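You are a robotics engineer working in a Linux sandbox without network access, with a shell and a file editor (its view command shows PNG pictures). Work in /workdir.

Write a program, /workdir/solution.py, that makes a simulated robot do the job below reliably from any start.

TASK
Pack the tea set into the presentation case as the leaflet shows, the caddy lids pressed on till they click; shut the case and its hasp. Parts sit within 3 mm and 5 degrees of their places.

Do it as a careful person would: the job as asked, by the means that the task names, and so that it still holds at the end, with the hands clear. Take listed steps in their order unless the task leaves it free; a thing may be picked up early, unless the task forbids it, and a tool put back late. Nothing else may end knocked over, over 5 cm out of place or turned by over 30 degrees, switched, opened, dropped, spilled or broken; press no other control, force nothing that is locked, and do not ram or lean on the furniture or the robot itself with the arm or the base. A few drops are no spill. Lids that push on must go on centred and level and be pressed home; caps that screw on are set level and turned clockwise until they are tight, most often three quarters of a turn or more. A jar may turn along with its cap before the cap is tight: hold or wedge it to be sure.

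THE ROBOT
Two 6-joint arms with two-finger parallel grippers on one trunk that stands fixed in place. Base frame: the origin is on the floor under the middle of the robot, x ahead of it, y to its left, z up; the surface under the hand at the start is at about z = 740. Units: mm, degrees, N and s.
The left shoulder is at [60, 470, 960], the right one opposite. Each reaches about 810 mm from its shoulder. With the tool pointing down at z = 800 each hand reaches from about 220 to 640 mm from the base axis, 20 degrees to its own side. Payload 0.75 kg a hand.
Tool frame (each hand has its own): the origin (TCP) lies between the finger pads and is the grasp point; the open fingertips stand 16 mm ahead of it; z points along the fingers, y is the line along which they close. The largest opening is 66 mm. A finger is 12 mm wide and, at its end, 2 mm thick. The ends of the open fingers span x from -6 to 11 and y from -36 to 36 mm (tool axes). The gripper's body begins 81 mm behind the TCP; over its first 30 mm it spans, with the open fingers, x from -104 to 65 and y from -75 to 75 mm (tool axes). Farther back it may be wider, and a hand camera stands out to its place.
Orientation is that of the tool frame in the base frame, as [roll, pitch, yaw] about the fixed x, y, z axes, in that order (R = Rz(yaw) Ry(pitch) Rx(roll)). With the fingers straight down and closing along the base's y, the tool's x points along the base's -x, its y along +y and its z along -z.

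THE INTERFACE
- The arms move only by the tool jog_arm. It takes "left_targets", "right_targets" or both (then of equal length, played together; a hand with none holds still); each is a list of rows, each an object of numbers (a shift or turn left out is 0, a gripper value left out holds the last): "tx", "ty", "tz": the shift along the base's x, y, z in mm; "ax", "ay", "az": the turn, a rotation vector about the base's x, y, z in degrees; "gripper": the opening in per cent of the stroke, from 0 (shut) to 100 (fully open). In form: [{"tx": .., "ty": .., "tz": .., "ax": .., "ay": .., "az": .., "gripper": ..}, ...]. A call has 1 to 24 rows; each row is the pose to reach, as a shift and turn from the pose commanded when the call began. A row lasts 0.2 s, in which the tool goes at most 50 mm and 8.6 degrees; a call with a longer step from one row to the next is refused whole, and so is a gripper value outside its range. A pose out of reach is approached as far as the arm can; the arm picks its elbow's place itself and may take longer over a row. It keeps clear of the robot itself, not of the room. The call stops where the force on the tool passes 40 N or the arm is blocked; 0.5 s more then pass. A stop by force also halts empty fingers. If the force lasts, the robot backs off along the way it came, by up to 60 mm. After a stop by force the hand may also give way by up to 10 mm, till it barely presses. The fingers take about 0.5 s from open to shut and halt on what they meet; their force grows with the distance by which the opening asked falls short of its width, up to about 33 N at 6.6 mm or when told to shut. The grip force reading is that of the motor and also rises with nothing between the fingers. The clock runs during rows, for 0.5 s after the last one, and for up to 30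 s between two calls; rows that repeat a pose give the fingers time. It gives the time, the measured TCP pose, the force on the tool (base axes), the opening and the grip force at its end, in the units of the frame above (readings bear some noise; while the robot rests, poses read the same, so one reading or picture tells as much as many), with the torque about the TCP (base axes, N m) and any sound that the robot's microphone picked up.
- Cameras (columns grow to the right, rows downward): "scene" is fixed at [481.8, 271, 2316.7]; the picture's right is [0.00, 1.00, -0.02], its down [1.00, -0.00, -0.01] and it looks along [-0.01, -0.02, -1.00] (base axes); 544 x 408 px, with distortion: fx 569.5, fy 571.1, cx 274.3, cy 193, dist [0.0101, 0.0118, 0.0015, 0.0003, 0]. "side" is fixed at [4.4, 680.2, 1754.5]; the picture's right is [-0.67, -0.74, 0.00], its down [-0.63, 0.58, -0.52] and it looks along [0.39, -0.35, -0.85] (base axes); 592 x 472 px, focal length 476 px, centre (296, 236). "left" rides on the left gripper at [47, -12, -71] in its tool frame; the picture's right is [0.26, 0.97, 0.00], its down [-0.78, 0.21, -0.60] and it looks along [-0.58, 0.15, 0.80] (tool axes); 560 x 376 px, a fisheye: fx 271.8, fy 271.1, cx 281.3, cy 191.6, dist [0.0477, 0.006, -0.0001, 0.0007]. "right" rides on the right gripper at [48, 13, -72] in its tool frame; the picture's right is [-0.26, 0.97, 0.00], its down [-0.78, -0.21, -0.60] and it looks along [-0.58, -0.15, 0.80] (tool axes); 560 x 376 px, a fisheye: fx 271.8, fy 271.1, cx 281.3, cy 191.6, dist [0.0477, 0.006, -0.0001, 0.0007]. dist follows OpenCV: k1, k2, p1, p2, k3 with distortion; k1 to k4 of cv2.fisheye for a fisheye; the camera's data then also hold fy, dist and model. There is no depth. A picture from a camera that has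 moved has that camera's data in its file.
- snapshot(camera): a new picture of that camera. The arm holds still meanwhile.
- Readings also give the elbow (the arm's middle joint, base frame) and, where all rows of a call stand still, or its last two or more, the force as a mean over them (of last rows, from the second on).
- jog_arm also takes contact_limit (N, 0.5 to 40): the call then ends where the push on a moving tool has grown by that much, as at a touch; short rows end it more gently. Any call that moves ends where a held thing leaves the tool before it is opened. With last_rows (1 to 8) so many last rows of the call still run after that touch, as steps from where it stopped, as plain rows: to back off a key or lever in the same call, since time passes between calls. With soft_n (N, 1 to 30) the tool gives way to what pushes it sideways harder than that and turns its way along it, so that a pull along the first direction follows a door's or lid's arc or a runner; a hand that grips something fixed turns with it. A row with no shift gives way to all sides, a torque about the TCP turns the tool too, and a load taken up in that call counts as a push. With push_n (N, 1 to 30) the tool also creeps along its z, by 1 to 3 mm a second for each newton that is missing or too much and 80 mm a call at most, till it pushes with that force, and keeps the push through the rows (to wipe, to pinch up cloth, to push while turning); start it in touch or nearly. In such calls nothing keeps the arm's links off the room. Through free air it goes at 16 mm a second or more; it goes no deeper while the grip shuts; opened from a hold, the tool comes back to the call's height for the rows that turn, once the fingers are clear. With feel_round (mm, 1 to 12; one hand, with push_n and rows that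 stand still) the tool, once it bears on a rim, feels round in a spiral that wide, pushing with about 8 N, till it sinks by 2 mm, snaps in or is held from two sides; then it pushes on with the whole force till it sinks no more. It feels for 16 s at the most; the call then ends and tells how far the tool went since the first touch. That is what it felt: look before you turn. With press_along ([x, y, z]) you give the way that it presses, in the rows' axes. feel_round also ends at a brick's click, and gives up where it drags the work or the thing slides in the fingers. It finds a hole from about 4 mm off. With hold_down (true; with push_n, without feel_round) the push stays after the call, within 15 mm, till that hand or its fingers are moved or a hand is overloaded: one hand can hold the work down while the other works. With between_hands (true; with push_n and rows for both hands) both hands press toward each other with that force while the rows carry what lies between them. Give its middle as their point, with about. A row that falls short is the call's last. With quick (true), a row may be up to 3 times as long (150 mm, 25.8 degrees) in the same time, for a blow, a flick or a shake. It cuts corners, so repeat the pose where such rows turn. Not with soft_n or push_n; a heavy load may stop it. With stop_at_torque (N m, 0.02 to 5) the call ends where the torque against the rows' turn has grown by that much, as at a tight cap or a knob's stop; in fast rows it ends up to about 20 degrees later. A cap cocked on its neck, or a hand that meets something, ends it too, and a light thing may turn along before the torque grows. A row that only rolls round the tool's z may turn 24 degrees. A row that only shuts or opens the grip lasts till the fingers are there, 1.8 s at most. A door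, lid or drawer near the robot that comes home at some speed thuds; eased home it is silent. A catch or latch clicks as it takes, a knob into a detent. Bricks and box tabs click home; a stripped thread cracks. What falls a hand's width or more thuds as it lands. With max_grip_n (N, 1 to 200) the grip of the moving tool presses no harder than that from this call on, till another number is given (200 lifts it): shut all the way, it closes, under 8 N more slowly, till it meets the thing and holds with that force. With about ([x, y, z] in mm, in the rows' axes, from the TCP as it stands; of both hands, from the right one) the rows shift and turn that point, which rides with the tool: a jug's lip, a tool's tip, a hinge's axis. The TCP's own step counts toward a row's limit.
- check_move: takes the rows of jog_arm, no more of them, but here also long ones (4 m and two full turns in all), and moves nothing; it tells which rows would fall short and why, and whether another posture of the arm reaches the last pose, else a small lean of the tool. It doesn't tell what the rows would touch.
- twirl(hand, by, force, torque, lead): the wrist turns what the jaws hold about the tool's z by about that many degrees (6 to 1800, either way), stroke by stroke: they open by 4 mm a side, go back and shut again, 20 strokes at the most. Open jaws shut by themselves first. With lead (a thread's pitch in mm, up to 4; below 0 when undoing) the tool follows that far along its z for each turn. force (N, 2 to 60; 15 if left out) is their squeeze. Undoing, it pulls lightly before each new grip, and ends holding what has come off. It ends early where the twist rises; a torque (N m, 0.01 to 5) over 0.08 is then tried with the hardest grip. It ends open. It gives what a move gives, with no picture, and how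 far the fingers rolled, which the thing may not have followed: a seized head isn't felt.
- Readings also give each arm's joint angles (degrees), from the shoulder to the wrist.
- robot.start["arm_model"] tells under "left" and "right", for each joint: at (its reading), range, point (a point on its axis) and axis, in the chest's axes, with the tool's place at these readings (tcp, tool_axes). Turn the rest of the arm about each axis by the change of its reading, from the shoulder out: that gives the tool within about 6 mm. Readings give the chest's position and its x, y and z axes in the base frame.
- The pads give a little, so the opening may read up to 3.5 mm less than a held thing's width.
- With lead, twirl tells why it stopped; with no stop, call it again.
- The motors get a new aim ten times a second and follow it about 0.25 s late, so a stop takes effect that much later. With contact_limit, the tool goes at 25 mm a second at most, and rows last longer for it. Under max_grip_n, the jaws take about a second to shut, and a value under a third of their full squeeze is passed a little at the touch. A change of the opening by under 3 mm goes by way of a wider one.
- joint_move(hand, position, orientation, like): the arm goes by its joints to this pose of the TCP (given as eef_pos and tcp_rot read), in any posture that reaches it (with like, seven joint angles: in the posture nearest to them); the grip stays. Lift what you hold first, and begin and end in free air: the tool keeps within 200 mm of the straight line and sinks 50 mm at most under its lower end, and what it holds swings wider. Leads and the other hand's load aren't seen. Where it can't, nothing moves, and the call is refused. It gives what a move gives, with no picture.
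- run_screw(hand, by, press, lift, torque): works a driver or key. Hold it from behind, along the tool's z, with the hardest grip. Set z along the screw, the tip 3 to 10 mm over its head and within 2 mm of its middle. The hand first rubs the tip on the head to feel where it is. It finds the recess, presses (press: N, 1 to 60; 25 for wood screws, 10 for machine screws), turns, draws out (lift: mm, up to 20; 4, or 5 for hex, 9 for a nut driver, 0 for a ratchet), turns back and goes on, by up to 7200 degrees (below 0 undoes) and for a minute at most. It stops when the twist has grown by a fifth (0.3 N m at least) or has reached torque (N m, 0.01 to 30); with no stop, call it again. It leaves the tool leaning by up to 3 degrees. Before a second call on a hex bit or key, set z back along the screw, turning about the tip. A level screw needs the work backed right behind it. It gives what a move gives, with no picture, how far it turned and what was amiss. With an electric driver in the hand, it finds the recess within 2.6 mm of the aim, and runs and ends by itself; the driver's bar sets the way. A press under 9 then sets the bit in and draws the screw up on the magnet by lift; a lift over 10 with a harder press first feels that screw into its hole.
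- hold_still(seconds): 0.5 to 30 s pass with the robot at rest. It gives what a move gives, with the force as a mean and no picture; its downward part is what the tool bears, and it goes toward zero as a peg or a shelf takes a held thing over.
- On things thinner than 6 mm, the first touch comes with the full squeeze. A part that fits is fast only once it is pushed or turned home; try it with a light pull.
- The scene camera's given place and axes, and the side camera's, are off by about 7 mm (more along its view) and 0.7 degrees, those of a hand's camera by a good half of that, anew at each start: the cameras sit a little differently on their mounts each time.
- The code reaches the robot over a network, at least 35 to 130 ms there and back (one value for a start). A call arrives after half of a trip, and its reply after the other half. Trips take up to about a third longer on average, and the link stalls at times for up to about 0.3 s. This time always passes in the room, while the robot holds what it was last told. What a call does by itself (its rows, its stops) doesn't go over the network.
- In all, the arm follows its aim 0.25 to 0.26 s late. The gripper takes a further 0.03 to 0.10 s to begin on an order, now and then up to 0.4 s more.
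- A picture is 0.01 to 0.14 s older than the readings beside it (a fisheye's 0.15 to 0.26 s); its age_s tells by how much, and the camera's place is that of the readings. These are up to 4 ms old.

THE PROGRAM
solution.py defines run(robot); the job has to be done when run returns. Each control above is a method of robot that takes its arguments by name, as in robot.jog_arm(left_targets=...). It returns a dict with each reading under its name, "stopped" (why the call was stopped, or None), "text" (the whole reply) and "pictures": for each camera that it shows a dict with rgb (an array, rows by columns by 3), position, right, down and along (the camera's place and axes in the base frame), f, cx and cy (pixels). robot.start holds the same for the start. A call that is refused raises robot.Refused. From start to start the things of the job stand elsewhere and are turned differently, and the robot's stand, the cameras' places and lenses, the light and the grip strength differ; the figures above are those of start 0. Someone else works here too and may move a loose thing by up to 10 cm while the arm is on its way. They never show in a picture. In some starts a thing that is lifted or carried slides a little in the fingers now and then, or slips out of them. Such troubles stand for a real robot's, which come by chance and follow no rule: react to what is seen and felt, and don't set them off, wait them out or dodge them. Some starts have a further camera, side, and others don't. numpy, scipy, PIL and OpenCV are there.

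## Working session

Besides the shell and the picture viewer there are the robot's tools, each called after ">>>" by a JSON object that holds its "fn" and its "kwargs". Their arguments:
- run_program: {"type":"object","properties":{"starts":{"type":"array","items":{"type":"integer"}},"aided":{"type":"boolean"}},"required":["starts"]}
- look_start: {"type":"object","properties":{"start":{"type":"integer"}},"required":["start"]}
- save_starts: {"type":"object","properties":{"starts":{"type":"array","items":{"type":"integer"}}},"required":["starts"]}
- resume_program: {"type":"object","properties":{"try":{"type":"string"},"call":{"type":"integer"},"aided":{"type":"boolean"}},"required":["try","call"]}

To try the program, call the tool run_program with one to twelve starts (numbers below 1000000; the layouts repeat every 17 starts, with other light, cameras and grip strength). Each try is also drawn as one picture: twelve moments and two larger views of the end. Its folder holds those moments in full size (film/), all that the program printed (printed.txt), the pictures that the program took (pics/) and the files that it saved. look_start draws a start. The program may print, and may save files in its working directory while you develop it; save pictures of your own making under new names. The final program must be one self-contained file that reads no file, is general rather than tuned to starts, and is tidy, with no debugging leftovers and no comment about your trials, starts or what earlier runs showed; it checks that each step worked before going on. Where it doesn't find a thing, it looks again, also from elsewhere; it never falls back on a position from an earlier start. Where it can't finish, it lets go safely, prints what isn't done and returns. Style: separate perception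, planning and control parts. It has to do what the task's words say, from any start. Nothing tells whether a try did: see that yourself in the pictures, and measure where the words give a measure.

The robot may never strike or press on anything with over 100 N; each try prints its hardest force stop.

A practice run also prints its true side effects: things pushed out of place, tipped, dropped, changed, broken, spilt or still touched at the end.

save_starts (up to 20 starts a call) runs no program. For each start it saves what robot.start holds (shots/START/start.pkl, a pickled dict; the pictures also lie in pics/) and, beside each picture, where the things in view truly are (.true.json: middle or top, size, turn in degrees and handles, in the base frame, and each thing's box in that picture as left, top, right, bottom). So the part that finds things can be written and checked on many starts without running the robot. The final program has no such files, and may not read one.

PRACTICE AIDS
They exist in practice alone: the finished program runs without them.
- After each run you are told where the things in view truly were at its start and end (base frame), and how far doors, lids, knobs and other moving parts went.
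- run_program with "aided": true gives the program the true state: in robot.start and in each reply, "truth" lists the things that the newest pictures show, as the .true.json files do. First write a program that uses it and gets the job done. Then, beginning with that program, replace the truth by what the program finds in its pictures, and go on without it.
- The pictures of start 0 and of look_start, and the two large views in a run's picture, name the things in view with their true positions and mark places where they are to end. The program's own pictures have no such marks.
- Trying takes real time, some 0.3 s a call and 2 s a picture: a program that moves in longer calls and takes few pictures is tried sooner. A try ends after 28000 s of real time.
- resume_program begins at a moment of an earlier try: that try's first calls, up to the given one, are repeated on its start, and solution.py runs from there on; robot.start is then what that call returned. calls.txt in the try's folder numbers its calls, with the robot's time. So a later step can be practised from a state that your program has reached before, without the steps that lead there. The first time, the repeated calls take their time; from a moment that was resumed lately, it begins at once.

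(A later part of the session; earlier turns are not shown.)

```bash
cd /workdir && cat src/f_layout.py src/g_calibration.py src/h_eyes.py
```

```text
# ======================================================================
# Perception: the table, the boards and the case in the overhead picture
# ======================================================================

class Chart:
    """A grid on a level plane over the table."""
    low, cell, shape = vec(120.0, -1000.0), 4.0, (230, 500)

    def __init__(self, view, height):
        self.view, self.height = view, height
        self.points = self.point(np.moveaxis(np.indices(self.shape), 0, -1))
        self.labels = sample(view.labels, view.project(self.points), GREY, cv2.INTER_NEAREST)

    def point(self, index):
        xy = self.low + self.cell * np.asarray(index)
        return np.concatenate([xy, np.full(xy.shape[:-1] + (1,), self.height)], -1)

    def stencil(self, centre, size, shapes):
        """Paints convex shapes, given as (points, label), as they would show in a square of the chart."""
        canvas = np.full((2 * size + 1,) * 2, TABLE, np.uint8)
        eye = self.view.eye
        for points, label in shapes:
            flat = eye + (points - eye) * ((self.height - eye[2]) / (points[:, 2] - eye[2]))[:, None]
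            cells = np.round((flat - centre)[:, 1::-1] / self.cell + size).astype(np.int32)
            cv2.fillConvexPoly(canvas, cv2.convexHull(cells), int(label))
        return canvas

    def search(self, near, reach, yaws, size, shapes, worth):
        """The pose near a point at which the shapes agree best; worth[painted label] scores each seen label."""
        reach = int(reach / self.cell)
        index = np.round((near[:2] - self.low) / self.cell).astype(int)
        centre = self.point(index)
        margin = size + reach
        seen = np.pad(self.labels, margin, constant_values=GREY)[
            index[0]:index[0] + 2 * margin + 1, index[1]:index[1] + 2 * margin + 1]
        gain = {label: np.float32([scores.get(k, 0.0) for k in range(CLOTH + 1)])[seen]
                for label, scores in worth.items()}
        best = (-np.inf, None)
        for yaw in yaws:
            T = pose([centre[0], centre[1], TABLE_Z], turn_z(yaw))
            painted = self.stencil(centre, size, shapes(T))
            total = sum(cv2.matchTemplate(gain[label], np.float32(painted == label), cv2.TM_CCORR) for label in gain)
            shift = np.array(np.unravel_index(total.argmax(), total.shape)) - reach
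            if total.max() > best[0]:
                best = (total.max(), shifted(T, np.r_[shift * self.cell, 0.0]))
        return best[1], best[0] * self.cell ** 2

    def densest(self, mask, width):
        density = cv2.GaussianBlur(np.float32(mask), (0, 0), width / self.cell)
        return self.point(np.unravel_index(density.argmax(), self.shape))


def spot_case(view, lid_angle):
    """The open case's rough pose in an overhead view, or None."""
    chart = Chart(view, TABLE_Z + INSERT_TOP)

    def shapes(T):
        lid = T @ lid_pose(lid_angle)
        painted = [(apply(T, box_points(*CASE_BOX)), NAVY),
                   (apply(T, box_points(vec(*-CASE_INNER, INSERT_TOP), vec(*CASE_INNER, INSERT_TOP))), LINING),
                   (apply(lid, box_points(*LID_BOX)), NAVY)]
        if apply(inverse(lid), view.eye)[2] < CASE_TOP:
            painted.append((apply(lid, box_points(vec(*-CASE_INNER, CASE_TOP), vec(*CASE_INNER, CASE_TOP))), BAMBOO))
        return painted

    outside = {TABLE: -1.0, BOARD: -0.5}
    worth = {NAVY: {NAVY: 1.0, LINING: -1.0, **outside}, LINING: {LINING: 1.0, NAVY: -1.0, **outside},
             BAMBOO: {LINING: 0.5, NAVY: 0.5, **outside}}
    near = chart.densest(cv2.erode(np.uint8(among(chart.labels, (LINING, NAVY))), np.ones((5, 5))), 90.0)
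    T, score = chart.search(near, 160.0, np.arange(0, 360, 8), 85, shapes, worth)
    T, score = chart.search(T[:3, 3], 24.0, heading(T[:3, 0]) + np.arange(-7, 8), 85, shapes, worth)
    return T if score > 25000 else None


def spot_boards(view):
    """Rough poses of the wooden boards in an overhead view, the left one first."""
    chart = Chart(view, TABLE_Z + BOARD_THICK)
    corners = box_points(vec(*-BOARD_HALF, BOARD_THICK), vec(*BOARD_HALF, BOARD_THICK))
    wood = cv2.erode(np.uint8(chart.labels == BOARD), np.ones((5, 5)))
    boards = []
    for _ in range(2):
        near, yaws = chart.densest(wood, 80.0), np.arange(-40, 41, 4)
        for reach in (100.0, 16.0):
            T, score = chart.search(near, reach, yaws, 60, lambda T: [(apply(T, corners), BOARD)],
                                    {BOARD: {BOARD: 1.0, TABLE: -2.0}})
            near, yaws = T[:3, 3], heading(T[:3, 0]) + np.arange(-3, 3.1, 0.5)
        wood[np.all(np.abs(apply(inverse(T), chart.points)[..., :2]) < BOARD_HALF + 60, -1)] = 0
        if score > 15000:
            boards.append(T)
    return sorted(boards, key=lambda T: -T[1, 3])


def spot_leaflet(view):
    """The corners of the largest bright, grey patch on the table in an overhead view, or None."""
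    chart = Chart(view, TABLE_Z)
    brightness = sample(view.image @ np.float32(BRIGHTER), view.project(chart.points))
    table = np.median(brightness[chart.labels == TABLE])
    paper = np.uint8((chart.labels == GREY) & (brightness > 1.35 * table) & (chart.points[..., 0] > 550))
    paper = cv2.morphologyEx(cv2.morphologyEx(paper, cv2.MORPH_CLOSE, np.ones((3, 3))), cv2.MORPH_OPEN, np.ones((3, 3)))
    contours = cv2.findContours(paper, cv2.RETR_EXTERNAL, cv2.CHAIN_APPROX_SIMPLE)[0]
    hulls = [cv2.convexHull(contour) for contour in contours]
    hulls = [hull for hull in hulls if cv2.contourArea(hull) * chart.cell ** 2 > 25000]
    if not hulls:
        return None
    return chart.point(cv2.approxPolyDP(max(hulls, key=cv2.contourArea), 2.0, True)[:, 0, ::-1])

# ======================================================================
# Perception: a Kalman filter on the arms' errors, the cameras' mounts and the fixed landmarks
# ======================================================================

def small_poses(steps):
    """Poses of an array of shifts and rotation vectors."""
    T = np.zeros(steps.shape[:-1] + (4, 4))
    T[..., :3, :3] = Rotation.from_rotvec(steps[..., 3:].reshape(-1, 3), degrees=True).as_matrix().reshape(
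        steps.shape[:-1] + (3, 3))
    T[..., :3, 3] = steps[..., :3]
    T[..., 3, 3] = 1.0
    return T


def table_poses(places):
    """Poses on the table of an array of x, y and yaw."""
    zero = np.zeros(places.shape[:-1] + (1,))
    return small_poses(np.concatenate([places[..., :2], zero + TABLE_Z, zero, zero, places[..., 2:]], -1))


class Calibration:
    """Knows where the tools and cameras truly are, and the poses of the case and the boards."""

    JOINT_ERROR = [2.0, 2.0, 2.0, 3.0, 3.0, 3.0]
    SLACK = vec(0.15, 0.15, 0.15, 0.2, 0.2, 0.2)
    SLACK_TRAVEL = 25.0

    def __init__(self, start, linkages):
        self.linkages = linkages
        self.blocks, self.x, self.P = {}, np.zeros(0), np.zeros((0, 0))
        self.base, self.last_angles = {}, {}
        for side in SIDES:
            self.base[side] = inverse(read_pose(start, side)) @ camera_pose(start['pictures'][side])
            self.last_angles[side] = linkages[side].angles(start)
            self._add((side, 'joints'), self.JOINT_ERROR)
            self._add((side, 'sag'), [0.5, 0.5, 0.5, 0.5])
            self._add((side, 'stand'), [1.0, 1.0, 3.0, 0.1, 0.1, 0.1])
            self._add((side, 'slack'), self.SLACK)
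            self._add((side, 'mount'), [3.5, 3.5, 3.5, 0.3, 0.3, 0.3])
        self.base['scene'] = camera_pose(start['pictures']['scene'])
        self._add(('scene', 'mount'), [6.0, 6.0, 12.0, 0.6, 0.6, 0.6])

    def _add(self, name, sigmas):
        n, m = len(self.x), len(sigmas)
        self.blocks[name] = slice(n, n + m)
        self.x = np.r_[self.x, np.zeros(m)]
        self.P = np.pad(self.P, (0, m))
        self.P[n:, n:] = np.diag(np.square(sigmas))

    def _part(self, name, x=None):
        return (self.x if x is None else x)[..., self.blocks[name]]

    def loosen(self, name, sigmas):
        block = self.blocks[name]
        self.P[block, block] += np.diag(np.square(sigmas))

    def set_landmark(self, name, T, sigmas=(25.0, 25.0, 5.0)):
        if name not in self.blocks:
            self._add(name, sigmas)
        block = self.blocks[name]
        self.x[block] = T[0, 3], T[1, 3], heading(T[:3, 0])
        self.P[block], self.P[:, block] = 0.0, 0.0
        self.loosen(name, sigmas)

    def landmark(self, name, x=None):
        return table_poses(self._part(name, x))

    def joint_errors(self, side, angles, x=None):
        errors = self._part((side, 'joints'), x) + self._part((side, 'slack'), x) + 0 * angles
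        errors[..., 1:5] += self._part((side, 'sag'), x) * self.linkages[side].loads(angles)[..., 1:5]
        return errors

    def stand(self, side, x=None):
        shoulder = pose(self.linkages[side].shoulder)
        return shoulder @ small_poses(self._part((side, 'stand'), x)) @ inverse(shoulder)

    def tool(self, side, angles, x=None):
        """The tool's true pose at the angles that the motors read."""
        return self.stand(side, x) @ self.linkages[side].tool(angles + self.joint_errors(side, angles, x))

    def angles_for(self, side, T):
        """The angles that the motors have to read for the tool to be at T, and the reach to spare."""
        true, spare = self.linkages[side].solve(inverse(self.stand(side)) @ T)
        return true - self.joint_errors(side, true - self._part((side, 'joints'))), spare

    def mount(self, name, x=None):
        return self.base[name] @ small_poses(self._part((name, 'mount'), x))

    def seat_camera(self, side, position):
        self.x[self.blocks[side, 'mount']][:3] = apply(inverse(self.base[side]), position)

    def state(self):
        return self.x.copy(), self.P.copy()

    def restore(self, state):
        self.x, self.P = (array.copy() for array in state)

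    def forget_slack(self, side, keep):
        block = self.blocks[side, 'slack']
        self.x[block] *= keep
        self.P[block] *= keep
        self.P[:, block] *= keep
        self.loosen((side, 'slack'), self.SLACK * math.sqrt(1 - keep ** 2))

    def travel(self, side, angles):
        """The part of a joint's error that the model leaves out is forgotten as the arm moves."""
        self.forget_slack(side, 0.9 * math.exp(-norm(angles - self.last_angles[side]) / self.SLACK_TRAVEL))
        self.last_angles[side] = angles

    def _twists(self, place):
        """How a pose, given as a function of the state, shifts at the origin and turns with each state entry."""
        step = 1e-3
        T = place(np.vstack([self.x, self.x + step * np.eye(len(self.x))]))
        D = (T[1:] - T[0]) @ inverse(T[0]) / step
        return np.c_[D[:, :3, 3], D[:, 2, 1], D[:, 0, 2], D[:, 1, 0]].T

    def doubt(self, view, camera, place, points):
        """The largest standard deviation, in pixels, of where the points show."""
        twists = self._twists(place) - self._twists(camera)
        shifts = twists[:3].T[:, None] + np.cross(twists[3:].T[:, None], points)
        J = (view.project(points + 1e-3 * shifts) - view.project(points)) / 1e-3
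        return math.sqrt(np.einsum('ipc,ij,jpc->p', J, self.P, J, optimize=True).max())

    def explain_turn(self, camera, rotvec):
        """The likeliest state in which the camera is turned by so much."""
        J = self._twists(camera)[3:]
        return self.x + self.P @ J.T @ np.linalg.solve(J @ self.P @ J.T, np.radians(rotvec))

    def observe(self, view, camera, shapes, reaches, guess=None):
        """Updates the state from the edges in a view; gives how many of each shape's edges agree, and show.

        camera and each shape's place are functions of the state; shapes are (outline, place, hidden pixels).
        """
        prior, precision = self.x.copy(), np.linalg.inv(self.P)
        if guess is not None:
            self.x = guess
        camera_twists = self._twists(camera)
        twists = [self._twists(place) - camera_twists for _, place, _ in shapes]
        view.place(camera(self.x))
        for reach in reaches:
            width = max(0.45, 0.22 * reach)
            found = []
            for outline, place, hidden in shapes:
                T = place(self.x)
                edges = outline(apply(inverse(T), view.eye))
                found.append((edges.point, view.match(edges.placed(T), reach, hidden)))
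            for _ in range(3):
                information, pull, counts = precision.copy(), precision @ (prior - self.x), []
                for (_, place, _), (points, matches), twist in zip(shapes, found, twists):
                    A, b, agreeing = matches.normal_equations(view, apply(place(self.x), points), np.zeros(3), width)
                    information += twist.T @ A @ twist
                    pull += twist.T @ b
                    counts.append((agreeing, matches.visible.sum()))
                self.x = self.x + np.linalg.solve(information, pull)
                view.place(camera(self.x))
        self.P = np.linalg.inv(information)
        self.P = (self.P + self.P.T) / 2
        return counts

# ======================================================================
# Perception: taking pictures, and keeping the calibration up to date with each
# ======================================================================

def cube_grid(reach, step):
    axis = np.arange(-reach, reach + 1e-6, step)
    return np.stack(np.meshgrid(axis, axis, axis), -1).reshape(-1, 3)


def paint(mask, view, polygon, steps=6):
    corners = np.concatenate([np.linspace(a, b, steps, endpoint=False)
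                              for a, b in zip(polygon, np.roll(polygon, -1, 0))])
    cv2.fillPoly(mask, [np.round(np.clip(view.project(corners), -2000, 2000)).astype(np.int32)], 1)


def paint_hull(mask, view, points):
    pixels = view.project(points[apply(view.to_camera, points)[:, 2] > 5.0])
    if len(pixels) > 2:
        cv2.fillConvexPoly(mask, cv2.convexHull(np.round(np.clip(pixels, -2000, 2000)).astype(np.int32)), 1)


def grown(mask, pixels):
    return cv2.dilate(mask, np.ones((2 * pixels + 1,) * 2, np.uint8))


def finger_mask(view, tool, gap):
    mask = np.zeros_like(view.hidden)
    for sign in (1, -1):
        paint(mask, view, apply(tool, on_finger(FINGER_SILHOUETTE, sign, gap)))
    return grown(mask, 3)


def camera_seat(view, gap):
    """Where a hand's camera sits in the tool's frame, from a view of the fingers that is placed in that frame."""
    shifts = cube_grid(15.0, 1.5)
    edges = finger_outline(gap)[::2]
    brightness = view.image @ np.float32(BRIGHTER)
    pixels, normals = view.project(edges.point + shifts[:, None]), view.trace(edges)[1]
    outer, inner = sample(brightness, pixels + 4 * normals), sample(brightness, pixels - 4 * normals)
    merit = np.mean(np.clip(np.log((outer + 10) / (inner + 10)), -0.5, 0.7) - np.clip(inner - 60, 0, 40) / 60, 1)
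    fits = []
    for _ in range(4):
        shift = shifts[merit.argmax()]
        merit[np.linalg.norm(shifts - shift, axis=1) < 4] = -np.inf
        fits.append(refine(lambda eye: finger_outline(gap), [(view, view.hidden)], pose(shift),
                           spread(4, 4, 4, 0.05, 0.05, 0.05), (6, 4, 3, 2), pose()))
    return view.eye - max(fits, key=lambda fit: fit.agreeing).T[:3, 3]


def rough_turns(view, world):
    """The turns of the camera, about its own axes, that best lay the landmarks on their materials."""
    probes = []
    for name, T in world.landmarks().items():
        edges = world.landmark_outline(name, apply(inverse(T), view.eye))
        sides = [(-10.0, BOARD, True), (10.0, TABLE, True)]
        if name == 'case':
            edges, sides = edges[edges.change[:, 2] > 0.5], [(-8.0, LINING, True), (14.0, LINING, False)]
        probes += [(p, label, there) for offset, label, there in sides
                   for p in apply(T, edges.point + offset * edges.outward)]
    points, labels, there = map(np.array, zip(*probes))
    turns = cube_grid(10.0, 2.0)
    pixels = view.lens.project(apply(view.to_camera, points) @ Rotation.from_rotvec(turns, degrees=True).as_matrix())
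    seen = sample(np.where(view.hidden > 0, DARK, view.labels).astype(np.uint8), pixels, DARK, cv2.INTER_NEAREST)
    votes = np.sum(np.where((seen == labels) == there, 1.0, -1.0) * among(seen, (TABLE, BOARD, LINING, NAVY)), 1)
    for _ in range(4):
        best = turns[votes.argmax()]
        votes[np.linalg.norm(turns - best, axis=1) < 3.0] = -np.inf
        yield best
```

```bash
cd /workdir && cat src/i_world.py src/j_eyes.py src/j_track.py
```

```text
# ======================================================================
# Perception: what stands where
# ======================================================================

class Solid:
    """An obstacle: a distance function in the frame T, and points that enclose it."""

    def __init__(self, T, distance, points):
        self.to_own, self.distance = inverse(T), distance
        points = apply(T, points)
        self.low, self.high = points.min(0), points.max(0)


def block(low, high, T=np.eye(4)):
    low, high = vec(*low), vec(*high)
    return Solid(T, lambda points: box_distance(points, low, high), box_points(low, high))


def leaning_board(corners):
    """The leaflet as an obstacle: it stands on the near side of its outline and leans back."""
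    along = np.roll(corners, -1, 0) - corners
    normals = unit(np.cross(along, UP))
    normals *= np.sign(np.sum(normals * (corners - corners.mean(0)), 1))[:, None]
    normals[:, 2] = 0.3 * np.maximum(-normals[:, 0], 0.0)
    offsets = np.sum(normals * corners, 1) + 10.0
    return Solid(pose(), lambda points: np.max(points @ normals.T - offsets, -1),
                 np.vstack([corners - 20.0, corners + vec(20, 20, 320)]))


class World:
    """The case, the boards, the leaflet and the parts, as far as they have been seen."""

    def __init__(self, calibration):
        self.calibration = calibration
        self.board_names, self.leaflet, self.parts, self.unknown = [], None, [], []
        self.lid_angle = LID_OPEN
        self.middle = None

    @property
    def case(self):
        return self.calibration.landmark('case')

    @property
    def lid(self):
        return self.case @ lid_pose(self.lid_angle)

    @property
    def boards(self):
        return [self.calibration.landmark(name) for name in self.board_names]

    def landmarks(self):
        return {name: self.calibration.landmark(name) for name in ['case'] + self.board_names}

    def behind_case(self, eye, points, margin=0.0):
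        """Whether the lid, or for points beside it the case's lower half, stands in the line of sight."""
        return crosses_box(self.lid, LID_BOX, eye, points, margin) | (
            crosses_box(self.case, CASE_BOX, eye, points, margin) & ~self.over_case(points, 1.0))

    def landmark_outline(self, name, eye):
        """The edges of a landmark, in its own frame, that the case leaves in sight."""
        edges = (case_outline if name == 'case' else board_outline)(eye)
        T = self.calibration.landmark(name)
        return edges[~self.behind_case(apply(T, eye), apply(T, edges.point), 2.5)]

    def survey_from_above(self, view):
        """Finds the case, the boards and the leaflet afresh in an overhead view."""
        case, boards = spot_case(view, self.lid_angle), spot_boards(view)
        if case is None or len(boards) < 2:
            return False
        before, self.board_names = self.landmarks() if self.board_names else {}, ['left board', 'right board']
        for name, T in zip(['case'] + self.board_names, [case] + boards):
            self.calibration.set_landmark(name, T)
        self.follow(before)
        self.leaflet = spot_leaflet(view) if self.leaflet is None or not self.parts else self.leaflet
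        self.middle = (boards[0][:3, 3] + boards[1][:3, 3]) / 2
        return True

    def in_work_area(self, points):
        offset = points - self.middle
        inside = (offset[..., 0] > -TABLE_NEAR - 3) & (offset[..., 0] < 400) & (offset[..., 1] > -595) & (offset[..., 1] < 575)
        if self.leaflet is not None:
            inside &= leaning_board(self.leaflet).distance(points) > 0
        return inside

    def over_case(self, points, margin=0.0):
        return np.all(np.abs(apply(inverse(self.case), points)[..., :2]) < CASE_HALF + margin, -1)

    def ground(self, points):
        """The height of what lies under the points: the table, a board or the case's insert."""
        height = np.full(np.shape(points)[:-1], TABLE_Z)
        for T in self.boards:
            height[np.all(np.abs(apply(inverse(T), points)[..., :2]) < BOARD_HALF, -1)] += BOARD_THICK
        return np.where(self.over_case(points), TABLE_Z + INSERT_TOP, height)

    def dropped(self, shape, T):
        """The pose at which the shape, lowered straight, meets the ground."""
        points = apply(T, shape.body)
        return shifted(T, UP * np.max(self.ground(points) - points[:, 2]))

    def follow(self, before):
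        """Parts go along with the landmark that bears them; before has the landmarks' earlier poses."""
        for name, T in before.items():
            change, half = self.calibration.landmark(name) @ inverse(T), CASE_HALF if name == 'case' else BOARD_HALF
            for part in self.parts:
                if np.all(np.abs(apply(inverse(T), part.middle)[:2]) < half):
                    part.T = change @ part.T

    def packed(self, place):
        return next((part for part in self.parts if part.place is place), None)

    def beneath(self, place):
        """The packed parts on which the one at this place stands."""
        return [self.packed(place.base)] + self.beneath(place.base) if place and place.base else []

    def target_at(self, place):
        """The target at a place; where the part stands on another, it goes halfway toward that one's middle."""
        T = self.case @ place.T
        if place.base:
            off = apply(self.packed(place.base).T, UP * place.base.shape.height) - T[:3, 3]
            T = shifted(T, off * vec(1, 1, 0) * (1.0 if place.shape in (RED_LID, GREEN_LID) else 0.5))
        return Target(T, place)

    def judge(self, part):
        """Keeps a part as packed only if it sits at its place."""
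        T, goal = part.T, self.case @ part.place.T
        off = part.middle - apply(goal, part.shape.middle)
        turned = 0.0 if part.shape.round else abs(wrap(2 * (heading(T[:3, 0]) - heading(goal[:3, 0])))) / 2
        say('   judged', off, 'tilt %.1f turned %.1f' % (part.tilt, turned))  #DEV
        if norm(off[:2]) > 2.6 or off[2] > 3.0 or max(part.tilt, turned) > 4.5:
            part.place = None
        else:
            part.T = pose([*(part.middle[:2]), goal[2, 3]], turn_z(heading(T[:3, 0])))

    def missing(self):
        """The shape of each part of the set that has not been found."""
        return [shape for shape, count in TEA_SET.items()
                for _ in range(count - sum(part.shape is shape for part in self.parts))]

    def case_hulls(self):
        return [apply(self.case, box_points(*CASE_BOX, 6)), apply(self.lid, box_points(*LID_BOX, 6))]

    def covers(self):
        """Convex things that may hide the landmarks."""
        return [hull for part in self.parts for hull in part.hulls()]

    def case_solids(self, T=None):
        """The case's lower half and its lid, as it stands or at the pose T."""
        T = self.case if T is None else T
        return [Solid(T, case_distance, box_points(*CASE_BOX)),
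                Solid(T @ lid_pose(self.lid_angle), lid_distance, np.vstack([box_points(*LID_BOX), box_points(*HASP_BOX)]))]

    def part_solids(self, but=()):
        return [Solid(part.T, part.shape.distance, np.vstack(part.shape.hulls)) for part in self.parts if part not in but] + [
            block(spot - vec(28, 28, 7), spot + vec(28, 28, 52)) for spot in self.unknown]

    def grounds(self, case=None):
        """What parts stand on: the table, the boards and the case's lower half."""
        return [block((self.middle[0] - TABLE_NEAR - 15, -1500, 0), (1500, 1500, TABLE_Z)), self.case_solids(case)[0]] + [
            Solid(T, board_distance, box_points(vec(*-BOARD_HALF, 0), vec(*BOARD_HALF, BOARD_THICK))) for T in self.boards]

    def furniture(self):
        """The robot's stand, the wall shelf and the linen at the table's right end, and the leaflet."""
        x, y = self.middle[:2]
        solids = [block((-300, -700, 0), (176, 700, 872)), block((x - 305, -1500, 1240), (1500, y - 690, 2000)),
                  block((x - 200, -1500, 0), (1500, y - 600, TABLE_Z + 35))]
        return solids + ([] if self.leaflet is None else [leaning_board(self.leaflet)])

    def obstacles(self, but=()):
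        return self.furniture() + self.case_solids()[1:] + self.part_solids(but)

    def solids(self, but=()):
        return self.grounds() + self.obstacles(but)

    def hidden_at(self, view, point, but=()):
        """The pixels in which something may hide a part at the point."""
        mask = np.zeros_like(view.hidden)
        case, lid = self.case_hulls()
        if not self.over_case(point, 10.0):
            ahead = point + np.linspace(0, 1, 40)[:, None] * (view.eye - point)
            for solid, hull in zip(self.case_solids(), (case, lid)):
                if solid.distance(apply(solid.to_own, ahead)).min() < 30.0 and self.behind(view, point, solid):
                    paint_hull(mask, view, hull)
        sight = unit(point - view.eye)
        for part in self.parts:
            offset = part.middle - point
            if part not in but and offset @ sight < -5.0 and norm(np.cross(offset, sight)) < 100.0:
                for hull in part.hulls():
                    paint_hull(mask, view, hull)
        return grown(mask, 2) | view.hidden

    @staticmethod
    def behind(view, point, solid):
        """Whether the way from the point to the camera leads toward the solid."""
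        here, nearer = solid.distance(apply(solid.to_own, [point, point + 20.0 * unit(view.eye - point)]))
        return nearer < here + 3.0


class Eyes:
    """Takes pictures, and places their cameras by the edges of the case and the boards."""

    def __init__(self, robot, world):
        self.robot, self.world, self.calibration = robot, world, world.calibration
        pictures = robot.start['pictures']
        self.gains = {camera: white_balance(pictures[camera]) for camera in ('scene',) + SIDES}
        self.blank = {side: self._seat(side, pictures[side], robot.start[side + '_finger_gap']) for side in SIDES}

    def _seat(self, side, picture, gap):
        """Finds the camera's place on the hand; gives a view that knows how far each pixel is from being hidden."""
        calibration = self.calibration
        view = View(picture, calibration.mount(side))
        calibration.seat_camera(side, camera_seat(view, gap))
        calibration.observe(view, lambda x: calibration.mount(side, x),
                            [(lambda eye: finger_outline(gap), lambda x: small_poses(0 * x[..., :6]), view.hidden)], (2, 2))
        free = np.pad(1 - (view.hidden | finger_mask(view, pose(), FULL_GAP)), 1)
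        view.inset = cv2.distanceTransform(free, cv2.DIST_L2, 3)[1:-1, 1:-1]
        return view

    def _place(self, name):
        return lambda x: self.calibration.landmark(name, x)

    def _shapes(self, names, hidden):
        return [(lambda eye, name=name: self.world.landmark_outline(name, eye), self._place(name), hidden)
                for name in names]

    def _covered(self, view, margin):
        covered = np.zeros_like(view.hidden)
        for points in self.world.covers():
            paint_hull(covered, view, points)
        return grown(covered, margin) | view.hidden

    def overhead(self, picture=None):
        picture = picture or self.robot.snapshot(camera='scene')['pictures']['scene']
        return View(picture, self.calibration.mount('scene'), self.gains['scene'])

    def find_landmarks(self):
        """Finds the case and the boards afresh from above; gives the view."""
        view = self.overhead()
        if not self.world.survey_from_above(view):
            raise Trouble('the case or a board is not in sight')
        before = self.world.landmarks()
        self.calibration.observe(view, lambda x: self.calibration.mount('scene', x),
                                 self._shapes(before, self._covered(view, 1)), (4, 3, 2, 2))
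        self.world.follow(before)
        return view

    def look(self, arm):
        """A view from the arm's camera; it also tells how the part in the hand sits there."""
        calibration, side = self.calibration, arm.side
        picture = self.robot.snapshot(camera=side)['pictures'][side]
        arm.angles = arm.linkage.solve(camera_pose(picture) @ inverse(calibration.base[side]))[0]
        view = View(picture, arm.pose @ calibration.mount(side), self.gains[side])
        view.side, view.angles = side, arm.angles
        view.hidden |= finger_mask(view, arm.pose, arm.gap)
        gilded = np.zeros_like(view.hidden)
        paint_hull(gilded, view, self.world.case_hulls()[0])
        view.labels[(gilded > 0) & (view.labels == BOARD)] = GREY
        if arm.load:
            seen = see_in_hand(view, arm.pose, arm.load.shape, arm.hold)
            arm.load.merit = seen.merit
            arm.carry(arm.load, inverse(arm.pose) @ seen.T)
        before = self.world.landmarks()
        self.locate(view)
        if view.astray:
            for name in view.astray:
                calibration.loosen(name, (6.0, 6.0, 2.0))
            self.locate(view)
        self.world.follow(before)
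        arm.carry(arm.load, arm.hold)
        return view

    def locate(self, view):
        """Places a hand's view by the landmarks and learns from it, unless they are not where they should be.

        Afterwards view.astray names the landmarks that were not, and view.anchor is the case's pose.
        """
        calibration, world = self.calibration, self.world

        def camera(x):
            return calibration.tool(view.side, view.angles, x) @ calibration.mount(view.side, x)

        view.place(camera(calibration.x))
        covered = self._covered(view, 4)
        names, doubt = [], 0.0
        for name, T in world.landmarks().items():
            points = apply(T, world.landmark_outline(name, apply(inverse(T), view.eye)).point)
            points = points[sample(covered, view.project(points), 1, cv2.INTER_NEAREST) == 0]
            if len(points) >= 6:
                names.append(name)
                doubt = max(doubt, calibration.doubt(view, camera, self._place(name), points[::4]))
        guesses = [None] if names else []
        if doubt > 12.0:
            guesses = [calibration.explain_turn(camera, view.T[:3, :3] @ rotvec)
                       for rotvec in rough_turns(view, world)] + guesses
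        reaches = [reach for reach in (20, 14, 10, 7) if reach < 3 * doubt] + [5, 3, 2, 2]
        view.astray, view.support, before = [], {}, calibration.state()
        for guess in guesses:
            view.support = dict(zip(names, calibration.observe(view, camera, self._shapes(names, covered), reaches, guess)))
            view.astray = [name for name, (agreeing, visible) in view.support.items() if agreeing < 0.5 * visible - 8]
            if not view.astray:
                break
            calibration.restore(before)
            view.place(camera(calibration.x))
        view.anchor = world.case
        height, width = view.hidden.shape
        ground = view.on_level(np.mgrid[1.5:width:4, 1.5:height:4].T, TABLE_Z)
        view.cluttered = grown(cv2.resize(np.uint8(~world.in_work_area(ground)), (width, height)), 3)

    def relocate(self, view):
        """Places an earlier view anew, by what has been learnt since."""
        before = self.calibration.state()
        self.calibration.forget_slack(view.side, 0.0)
        self.locate(view)
        self.calibration.restore(before)
        view.place(self.world.case @ inverse(view.anchor) @ view.T)


# ======================================================================
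# Perception: a known part in one close view
# ======================================================================

def disc(reach, step):
    """Level shifts up to the reach."""
    axis = np.arange(-(reach // step), reach // step + 1) * step
    shifts = np.stack(np.meshgrid(axis, axis, [0.0]), -1).reshape(-1, 3)
    return shifts[np.linalg.norm(shifts, axis=1) <= reach]


class Sunk:
    """A shape as it shows when it stands so deep in something."""

    def __init__(self, shape, depth):
        self.shape, self.depth, self.middle, self.core = shape, depth, shape.middle, self

    def outline(self, eye):
        edges = self.shape.outline(eye)
        return edges[edges.point[:, 2] > self.depth]


def see_again(world, view, part, reach=14.0):
    """The part as the view shows it, within reach of where it was and resting as it did."""
    shape, shifts = part.shape, disc(reach, 1.5)
    sights = [(view, world.hidden_at(view, part.middle, [part]))]
    turns = [0.0] if shape is not SCOOP and abs(part.T[2, 2]) > 0.9 else [0.0, -9.0, 9.0]
    prior = spread(8, 8, 0.7, 0.02, 0.02, 10) if abs(part.T[2, 2]) > 0.9999 else LYING_TILTED
    starts = []
    for angle in turns:
        T = turned_about(part.T, part.middle, turn_z(angle))
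        starts.append((shifted(T, shifts[contrast(shape.core, T, sights, shifts).argmax()]), prior))
    return best_rest(shape, starts, sights)


def see_packed(world, view, part, place):
    """The part as the view shows it at its place, or caught on the way there."""
    sights = [(view, world.hidden_at(view, apply(part.T, UP * part.shape.height), [part] + world.beneath(place)))]
    shifts, best = disc(6.0, 1.5), Part(part.shape, part.T)
    for lift in np.linspace(0.0, place.entry, 2 + int(place.entry / 9.0)):
        shape, T = Sunk(part.shape, place.entry + 1.0 - lift), shifted(part.T, UP * lift)
        T = shifted(T, shifts[contrast(shape, T, sights, shifts).argmax()] * (lift > 0))
        seen = best_rest(shape, [(T, spread(4, 4, 3, 5, 5, 6))], sights)
        if seen.merit > best.merit + 0.04:
            best = Part(part.shape, seen.T, seen.merit)
    return best


def see_in_hand(view, tool, shape, hold):
    """The part as the view shows it between the fingers; hold is the pose that it should have in the tool's frame."""
    T, sights = tool @ hold, [(view, view.hidden)]
    pad = apply(T, UP * shape.grip[0])
    at_pad = np.kron(np.eye(2), tool[:3, :3].T)
    at_pad[:3, 3:] = tool[:3, :3].T @ np.radians(np.cross(np.eye(3), pad - T[:3, 3])).T
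    prior = at_pad.T @ spread(2, 0.6, 2, 2, 5, 3) @ at_pad
    best = Part(shape, T, 0.4)
    for shift in (0.0, 2.0, -2.0):
        fit = refine(shape.outline, sights, shifted(T, shift * T[:3, 2]), prior, (6, 4, 3, 2), T)
        if fit.support > best.merit + 0.02 * abs(shift):
            best = Part(shape, fit.T, fit.support)
    shifts, least = disc(9.0, 1.5)[:, [0, 2, 1]] @ tool[:3, :3].T, best.merit + 0.15
    for angle in sorted(range(-84, 85, 12), key=abs):
        if best.merit > SURE:
            break
        start = turned_about(T, pad, turn(angle * tool[:3, 1]))
        start = shifted(start, shifts[contrast(shape, start, sights, shifts).argmax()])
        fit = refine(shape.outline, sights, start, prior, (9, 6, 4, 3, 2))
        if fit.support > max(best.merit, least):
            best = Part(shape, fit.T, fit.support)
    return best
```

```bash
cd /workdir && cat exp/rec.py exp/wrap.py exp/e10.py exp/mock.py exp/nv.py; cat build ed.py sol.py py
```

```text
# ---------------- development wrapper (not part of the final program)
import pickle as _pickle
np.set_printoptions(suppress=True, precision=1, linewidth=200)
_LOGF = open('log.txt', 'w')
def say(*a):
    print(*a, file=_LOGF, flush=True)
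class Recorder:
    def __init__(s, robot):
        s._r = robot; s.start = robot.start; s.Refused = robot.Refused; s.n = 0; s.last = robot.start
        s._f = open('calls.pkl', 'wb'); s._put('start', {}, robot.start)
    def _put(s, name, kw, o):
        o = dict(o)
        if o.get('pictures'):
            o['pictures'] = {c: dict(p, rgb=cv2.imencode('.png', np.asarray(p['rgb'])[..., :3], [cv2.IMWRITE_PNG_COMPRESSION, 1])[1].tobytes()) for c, p in o['pictures'].items()}
        _pickle.dump((name, kw, o), s._f); s._f.flush()
    def __getattr__(s, name):
        f = getattr(s._r, name)
        def call(**kw):
            o = f(**kw); s.n += 1; s._put(name, kw, o); s.last = o if 'time_s' in o else s.last
            extra = {k: v for k, v in o.items() if not k.startswith(('left_', 'right_', 'chest')) and k not in ('text', 'pictures', 'truth', 'time_s', 'stops so far') and 'allow a turn' not in k and not k.startswith('stopped in') and v}
            if extra: say('   call', s.n, name, extra)
            return o
        return call
    def note(s, kind, **k):
        _pickle.dump(('note', dict(k, kind=kind, n=s.n), {}), s._f); s._f.flush()

class _Saver(_pickle.Pickler):
    def persistent_id(s, o):
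        if isinstance(o, Recorder): return ('robot',)
        if isinstance(o, type) and globals().get(o.__name__) is o and o.__module__ == Recorder.__module__: return ('g', o.__name__)
        if isinstance(o, (Turned, Scoop)): return ('s', o.name)
        if isinstance(o, Place): return ('p', o.name)
class _Loader(_pickle.Unpickler):
    def persistent_load(s, k):
        if k[0] == 'robot': return s.robot
        if k[0] == 'g': return globals()[k[1]]
        return next(x for x in (TEA_SET if k[0] == 's' else PLACES) if x.name == k[1])
_DEV = {}
def checkpoint(job, label=''):
    robot = _DEV['robot']; n = robot.n + _DEV.get('base', 0)
    say('== checkpoint', n, label, 't', robot.last['time_s'], 'cpu %.0f' % time.process_time())
    import gzip
    for v in job.rig.eyes.blank.values(): v.image = v.raw = v.labels = None; v.inset = np.round(v.inset)
    with gzip.open('ck%d.pkl' % n, 'wb', 1) as f: _Saver(f, 4).dump(job)
def load_checkpoint(path, robot):
    import gzip
    L = _Loader(gzip.open(path, 'rb')); L.robot = robot
    return L.load()
def dev_begin(robot):
    "gives the recorder and the resumed job, if any"
    import os, re
    robot = _DEV['robot'] = Recorder(robot); job = None
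    if robot.start['time_s'] > 0:
        run, n = open('/workdir/resume.txt').read().split()
        _DEV['base'] = int(n); job = load_checkpoint('/workdir/runs/%s/ck%s.pkl' % (run, n), robot)
    return robot, job
def dev_view(kind, view, seen, was):
    robot = _DEV['robot']; d = difference(seen.T, was.T)
    say('   %s #%d %s merit %.2f d %s tilt %.1f' % (kind, robot.n, seen.shape.name, seen.merit, d, seen.tilt), {k[0]: '%d/%d' % tuple(v) for k, v in view.support.items()}, view.astray or '')
    robot.note('view', what=kind, shape=seen.shape.name, T=seen.T, was=was.T, cam=view.T, merit=seen.merit, hidden=np.packbits(view.hidden))

def run(robot):
    robot, job = dev_begin(robot)
    job = job or Job(robot)
    del PLACES[:]
    try:
        job.work()
    except Trouble as e:
        print('FAILED', e)
    checkpoint(job, 'end')
    print('calls', robot.n, 'case', job.world.case[:2, 3], heading(job.world.case[:3, 0]), 'missing', [s.name for s in job.world.missing()])
"planning-level dry run: perfect arms, perception stubbed"
import sys,types
from mk import *
import sol
G=vars(sol)
class Mock:
    class Refused(Exception): pass
    def __init__(s,rig,start):
        s.rig=rig; s.start=start; s.n=0; s.t=0; s.snaps=0
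        s.T={a.side:a.linkage.tool(a.angles) for a in rig.arms}; s.gap={a.side:66. for a in rig.arms}; s.last=s.reply()
        for a in rig.arms: a.drive.command=s.T[a.side]; a.robot=s; a.drive.x[:]=0; a.drive.learn=lambda *a:None; a.drive.restart=lambda *a:None
        rig.robot=rig.eyes.robot=s
    def note(s,*a,**k): pass
    def reply(s):
        o=dict(stopped=None,text='',time_s=s.t)
        for k,T in s.T.items(): o.update({k+'_eef_pos':T[:3,3].copy(),k+'_tcp_rot':Rotation.from_matrix(T[:3,:3]).as_euler('xyz',degrees=True),k+'_finger_gap':s.gap[k],k+'_force':[0,0,0],k+'_finger_force':0.})
        s.last=o; return o
    def jog_arm(s,**k):
        s.n+=1
        for side in SIDES:
            rows=k.get(side+'_targets')
            if rows:
                assert len(rows)<=24; s.t+=.2*len(rows)+.5; r=rows[-1]; s.T[side]=moved(s.T[side],np.array([r.get(x,0) for x in ROW_KEYS]))
                if 'gripper' in r:
                    s.gap0=s.gap[side]; s.gap[side]=r['gripper']*.66
                    if r['gripper']==0 and 'max_grip_n' in k:
                        arm=s.rig.arms[side=='right']; p=min(s.rig.world.parts,key=lambda p:norm(p.middle-arm.pose[:3,3]))
                        s.gap[side]=p.shape.width-1 if k['max_grip_n']<100 else s.gap0-14
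        o=s.reply()
        if 'push_n' in k: o['text']='click'
        return o
    def hold_still(s,**k): return s.reply()
    def snapshot(s,camera):
        s.n+=1; s.snaps+=1; p=dict(s.start['pictures'][camera])
        if camera!='scene':
            C=s.T[camera]@s.rig.calibration.base[camera]; p.update(position=C[:3,3],right=C[:3,0],down=C[:3,1],along=C[:3,2])
        return dict(s.reply(),pictures={camera:p})
DEEP='deep' in sys.argv
def stub(name,f):
    orig=G[name]
    def g(*a,**k):
        if DEEP: orig(*a,**k)
        return f(*a,**k)
    G[name]=g
stub('see_again',lambda w,v,p,*a,**k:Part(p.shape,w.dropped(p.shape,pose(p.T[:3,3],turn_onto(p.T[:3,2],UP)@p.T[:3,:3])) if 1<p.tilt<22 and getattr(p,'touched',0) else p.T,.9))
stub('see_packed',lambda w,v,p,*a,**k:Part(p.shape,p.T,.9))
def _ih(v,tool,shape,hold): return Part(shape,tool@hold,.9)
stub('see_in_hand',_ih)
_carry=Arm.carry
def carry(s,p,h):
    if p: p.touched=1
    _carry(s,p,h)
Arm.carry=carry
def locate(s,v): v.support={}; v.astray=[]; v.anchor=s.world.case
Eyes.locate=locate
VERB='v' in sys.argv
G['say']=lambda *a:print(*a) if VERB or not str(a[0]).startswith('  ') else None
G['dev_view']=G['checkpoint']=lambda *a,**k:None
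def mock_rig(i):
    rig,D=rig_of(i); return rig,Mock(rig,next(calls_of(RUNS[i]))[2])

def stock(s): raise SystemExit('stock wanted: '+str([x.name for x in s.world.missing()]))
Rig.take_stock=stock
def bearings(s):
    for a in s.arms: s.park(a)
Rig.get_bearings=bearings
def mock_job(i):
    rig,m=mock_rig(i); rig.world.unknown=[]; job=Job.__new__(Job); job.rig=rig; job.world=rig.world; job.handler=Handler(rig); return job,m
if __name__=='__main__':
    for i in [int(a) for a in sys.argv[1:] if a.isdigit()]:
        job,m=mock_job(i); t0=time.process_time(); print('=====',i,job.world.case[:2,3],job.world.middle[:2])
        if 'haul' in sys.argv: G['PLACES']=[]
        try: job.work()
        except (Trouble,SystemExit) as e: print('FAILED',e)
        print('calls',m.n,'cpu %.0f'%(time.process_time()-t0),flush=True)
"views of a run's notes: nv.py run n1 n2 ... [full] [half=..]"
from mk import *
from mont import mont
S={s.name:s for s in TEA_SET}
def notes(run):
    pic=None; out=[]; start=None
    for name,kw,o in calls_of(run,False):
        if name=='start': start=o
        if name=='snapshot': pic=(kw['camera'],o['pictures'][kw['camera']]); tr=o.get('truth')
        if name=='note' and kw['kind']=='view': out.append(dict(kw,pic=pic[1],side=pic[0],truth=tr))
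    G={}
    for side in SIDES:
        p=start['pictures'].get(side) if start.get('pictures') else None
        G[side]=white_balance(dict(p,rgb=cv2.imdecode(np.frombuffer(p['rgb'],np.uint8),1))) if p and start['time_s']==0 else np.ones(3)
    for n in out: n['gains']=n.get('gains',G[n['side']])
    return out
def view_of(n):
    p=dict(n['pic'],rgb=cv2.imdecode(np.frombuffer(n['pic']['rgb'],np.uint8),1)); v=View(p,n['cam'],n['gains']); v.hidden=np.unpackbits(n['hidden']).reshape(376,560); return v
def agree(shape,T,v,half=45,n=300,label='',reach=3):
    p=apply(T,shape.middle); e=shape.outline(apply(inverse(T),v.eye)).placed(T); m=v.match(e,reach,v.hidden); P=e.point[m.visible]; miss=m.misses(v,P)
    im=crop(v,p,half,n,(),None); _,pr=gaze(None or vars(sys.modules['sol']),v,p,half,n)
    for u,f,d in zip(pr(P),m.found,miss): cv2.circle(im,(int(u[0]*4),int(u[1]*4)),5,(0,0,255) if not f else (0,255,0) if abs(d)<.9 else (255,100,0) if d>0 else (0,220,255),-1,cv2.LINE_AA,2)
    cv2.putText(im,label,(2,12),0,.45,(255,255,255)); return im
if __name__=='__main__':
    N={n['n']:n for n in notes(sys.argv[1])}; ims=[]; full='full' in sys.argv
    for a in sys.argv[2:]:
        if not a.isdigit(): continue
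        n=N[int(a)]; v=view_of(n); sh=S[n['shape']]; lab='%s %s %.2f'%(a,n['what'],n['merit'])
        if full:
            im=draw(v,[(apply(n['T'],sh.outline(apply(inverse(n['T']),v.eye)).point),(0,0,255))],1.0); cv2.putText(im,lab,(2,12),0,.45,(255,255,255)); ims.append(im)
        else: ims.append(agree(sh,n['T'],v,max(45,sh.span+8),label=lab))
    mont(ims,'v/a.png',3 if full else 5,1)
#!/bin/bash
cd /workdir; cat src/*.py "$@" > solution.py; python3 -m py_compile solution.py && wc -l solution.py
def sub(f,a,b):
    f='/workdir/'+f; s=open(f).read(); assert s.count(a)==1,(f,a,s.count(a)); open(f,'w').write(s.replace(a,b))
def cut(f,a,b,new=''):
    "replace from marker a up to (not including) marker b (None: end of file)"
    f='/workdir/'+f; s=open(f).read(); assert s.count(a)==1,(f,a,s.count(a)); i=s.index(a); j=len(s) if b is None else s.index(b,i+1); open(f,'w').write(s[:i]+new+s[j:])
def add(f,t): open('/workdir/'+f,'a').write(t)
import glob as _glob
for _n in sorted(_glob.glob('/workdir/src/*.py')):
    exec(compile(open(_n).read(), _n, 'exec'), globals())
#!/bin/bash
OMP_NUM_THREADS=1 OPENBLAS_NUM_THREADS=1 PYTHONPATH=/workdir:/workdir/exp:$PYTHONPATH exec python3 "$@"
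```

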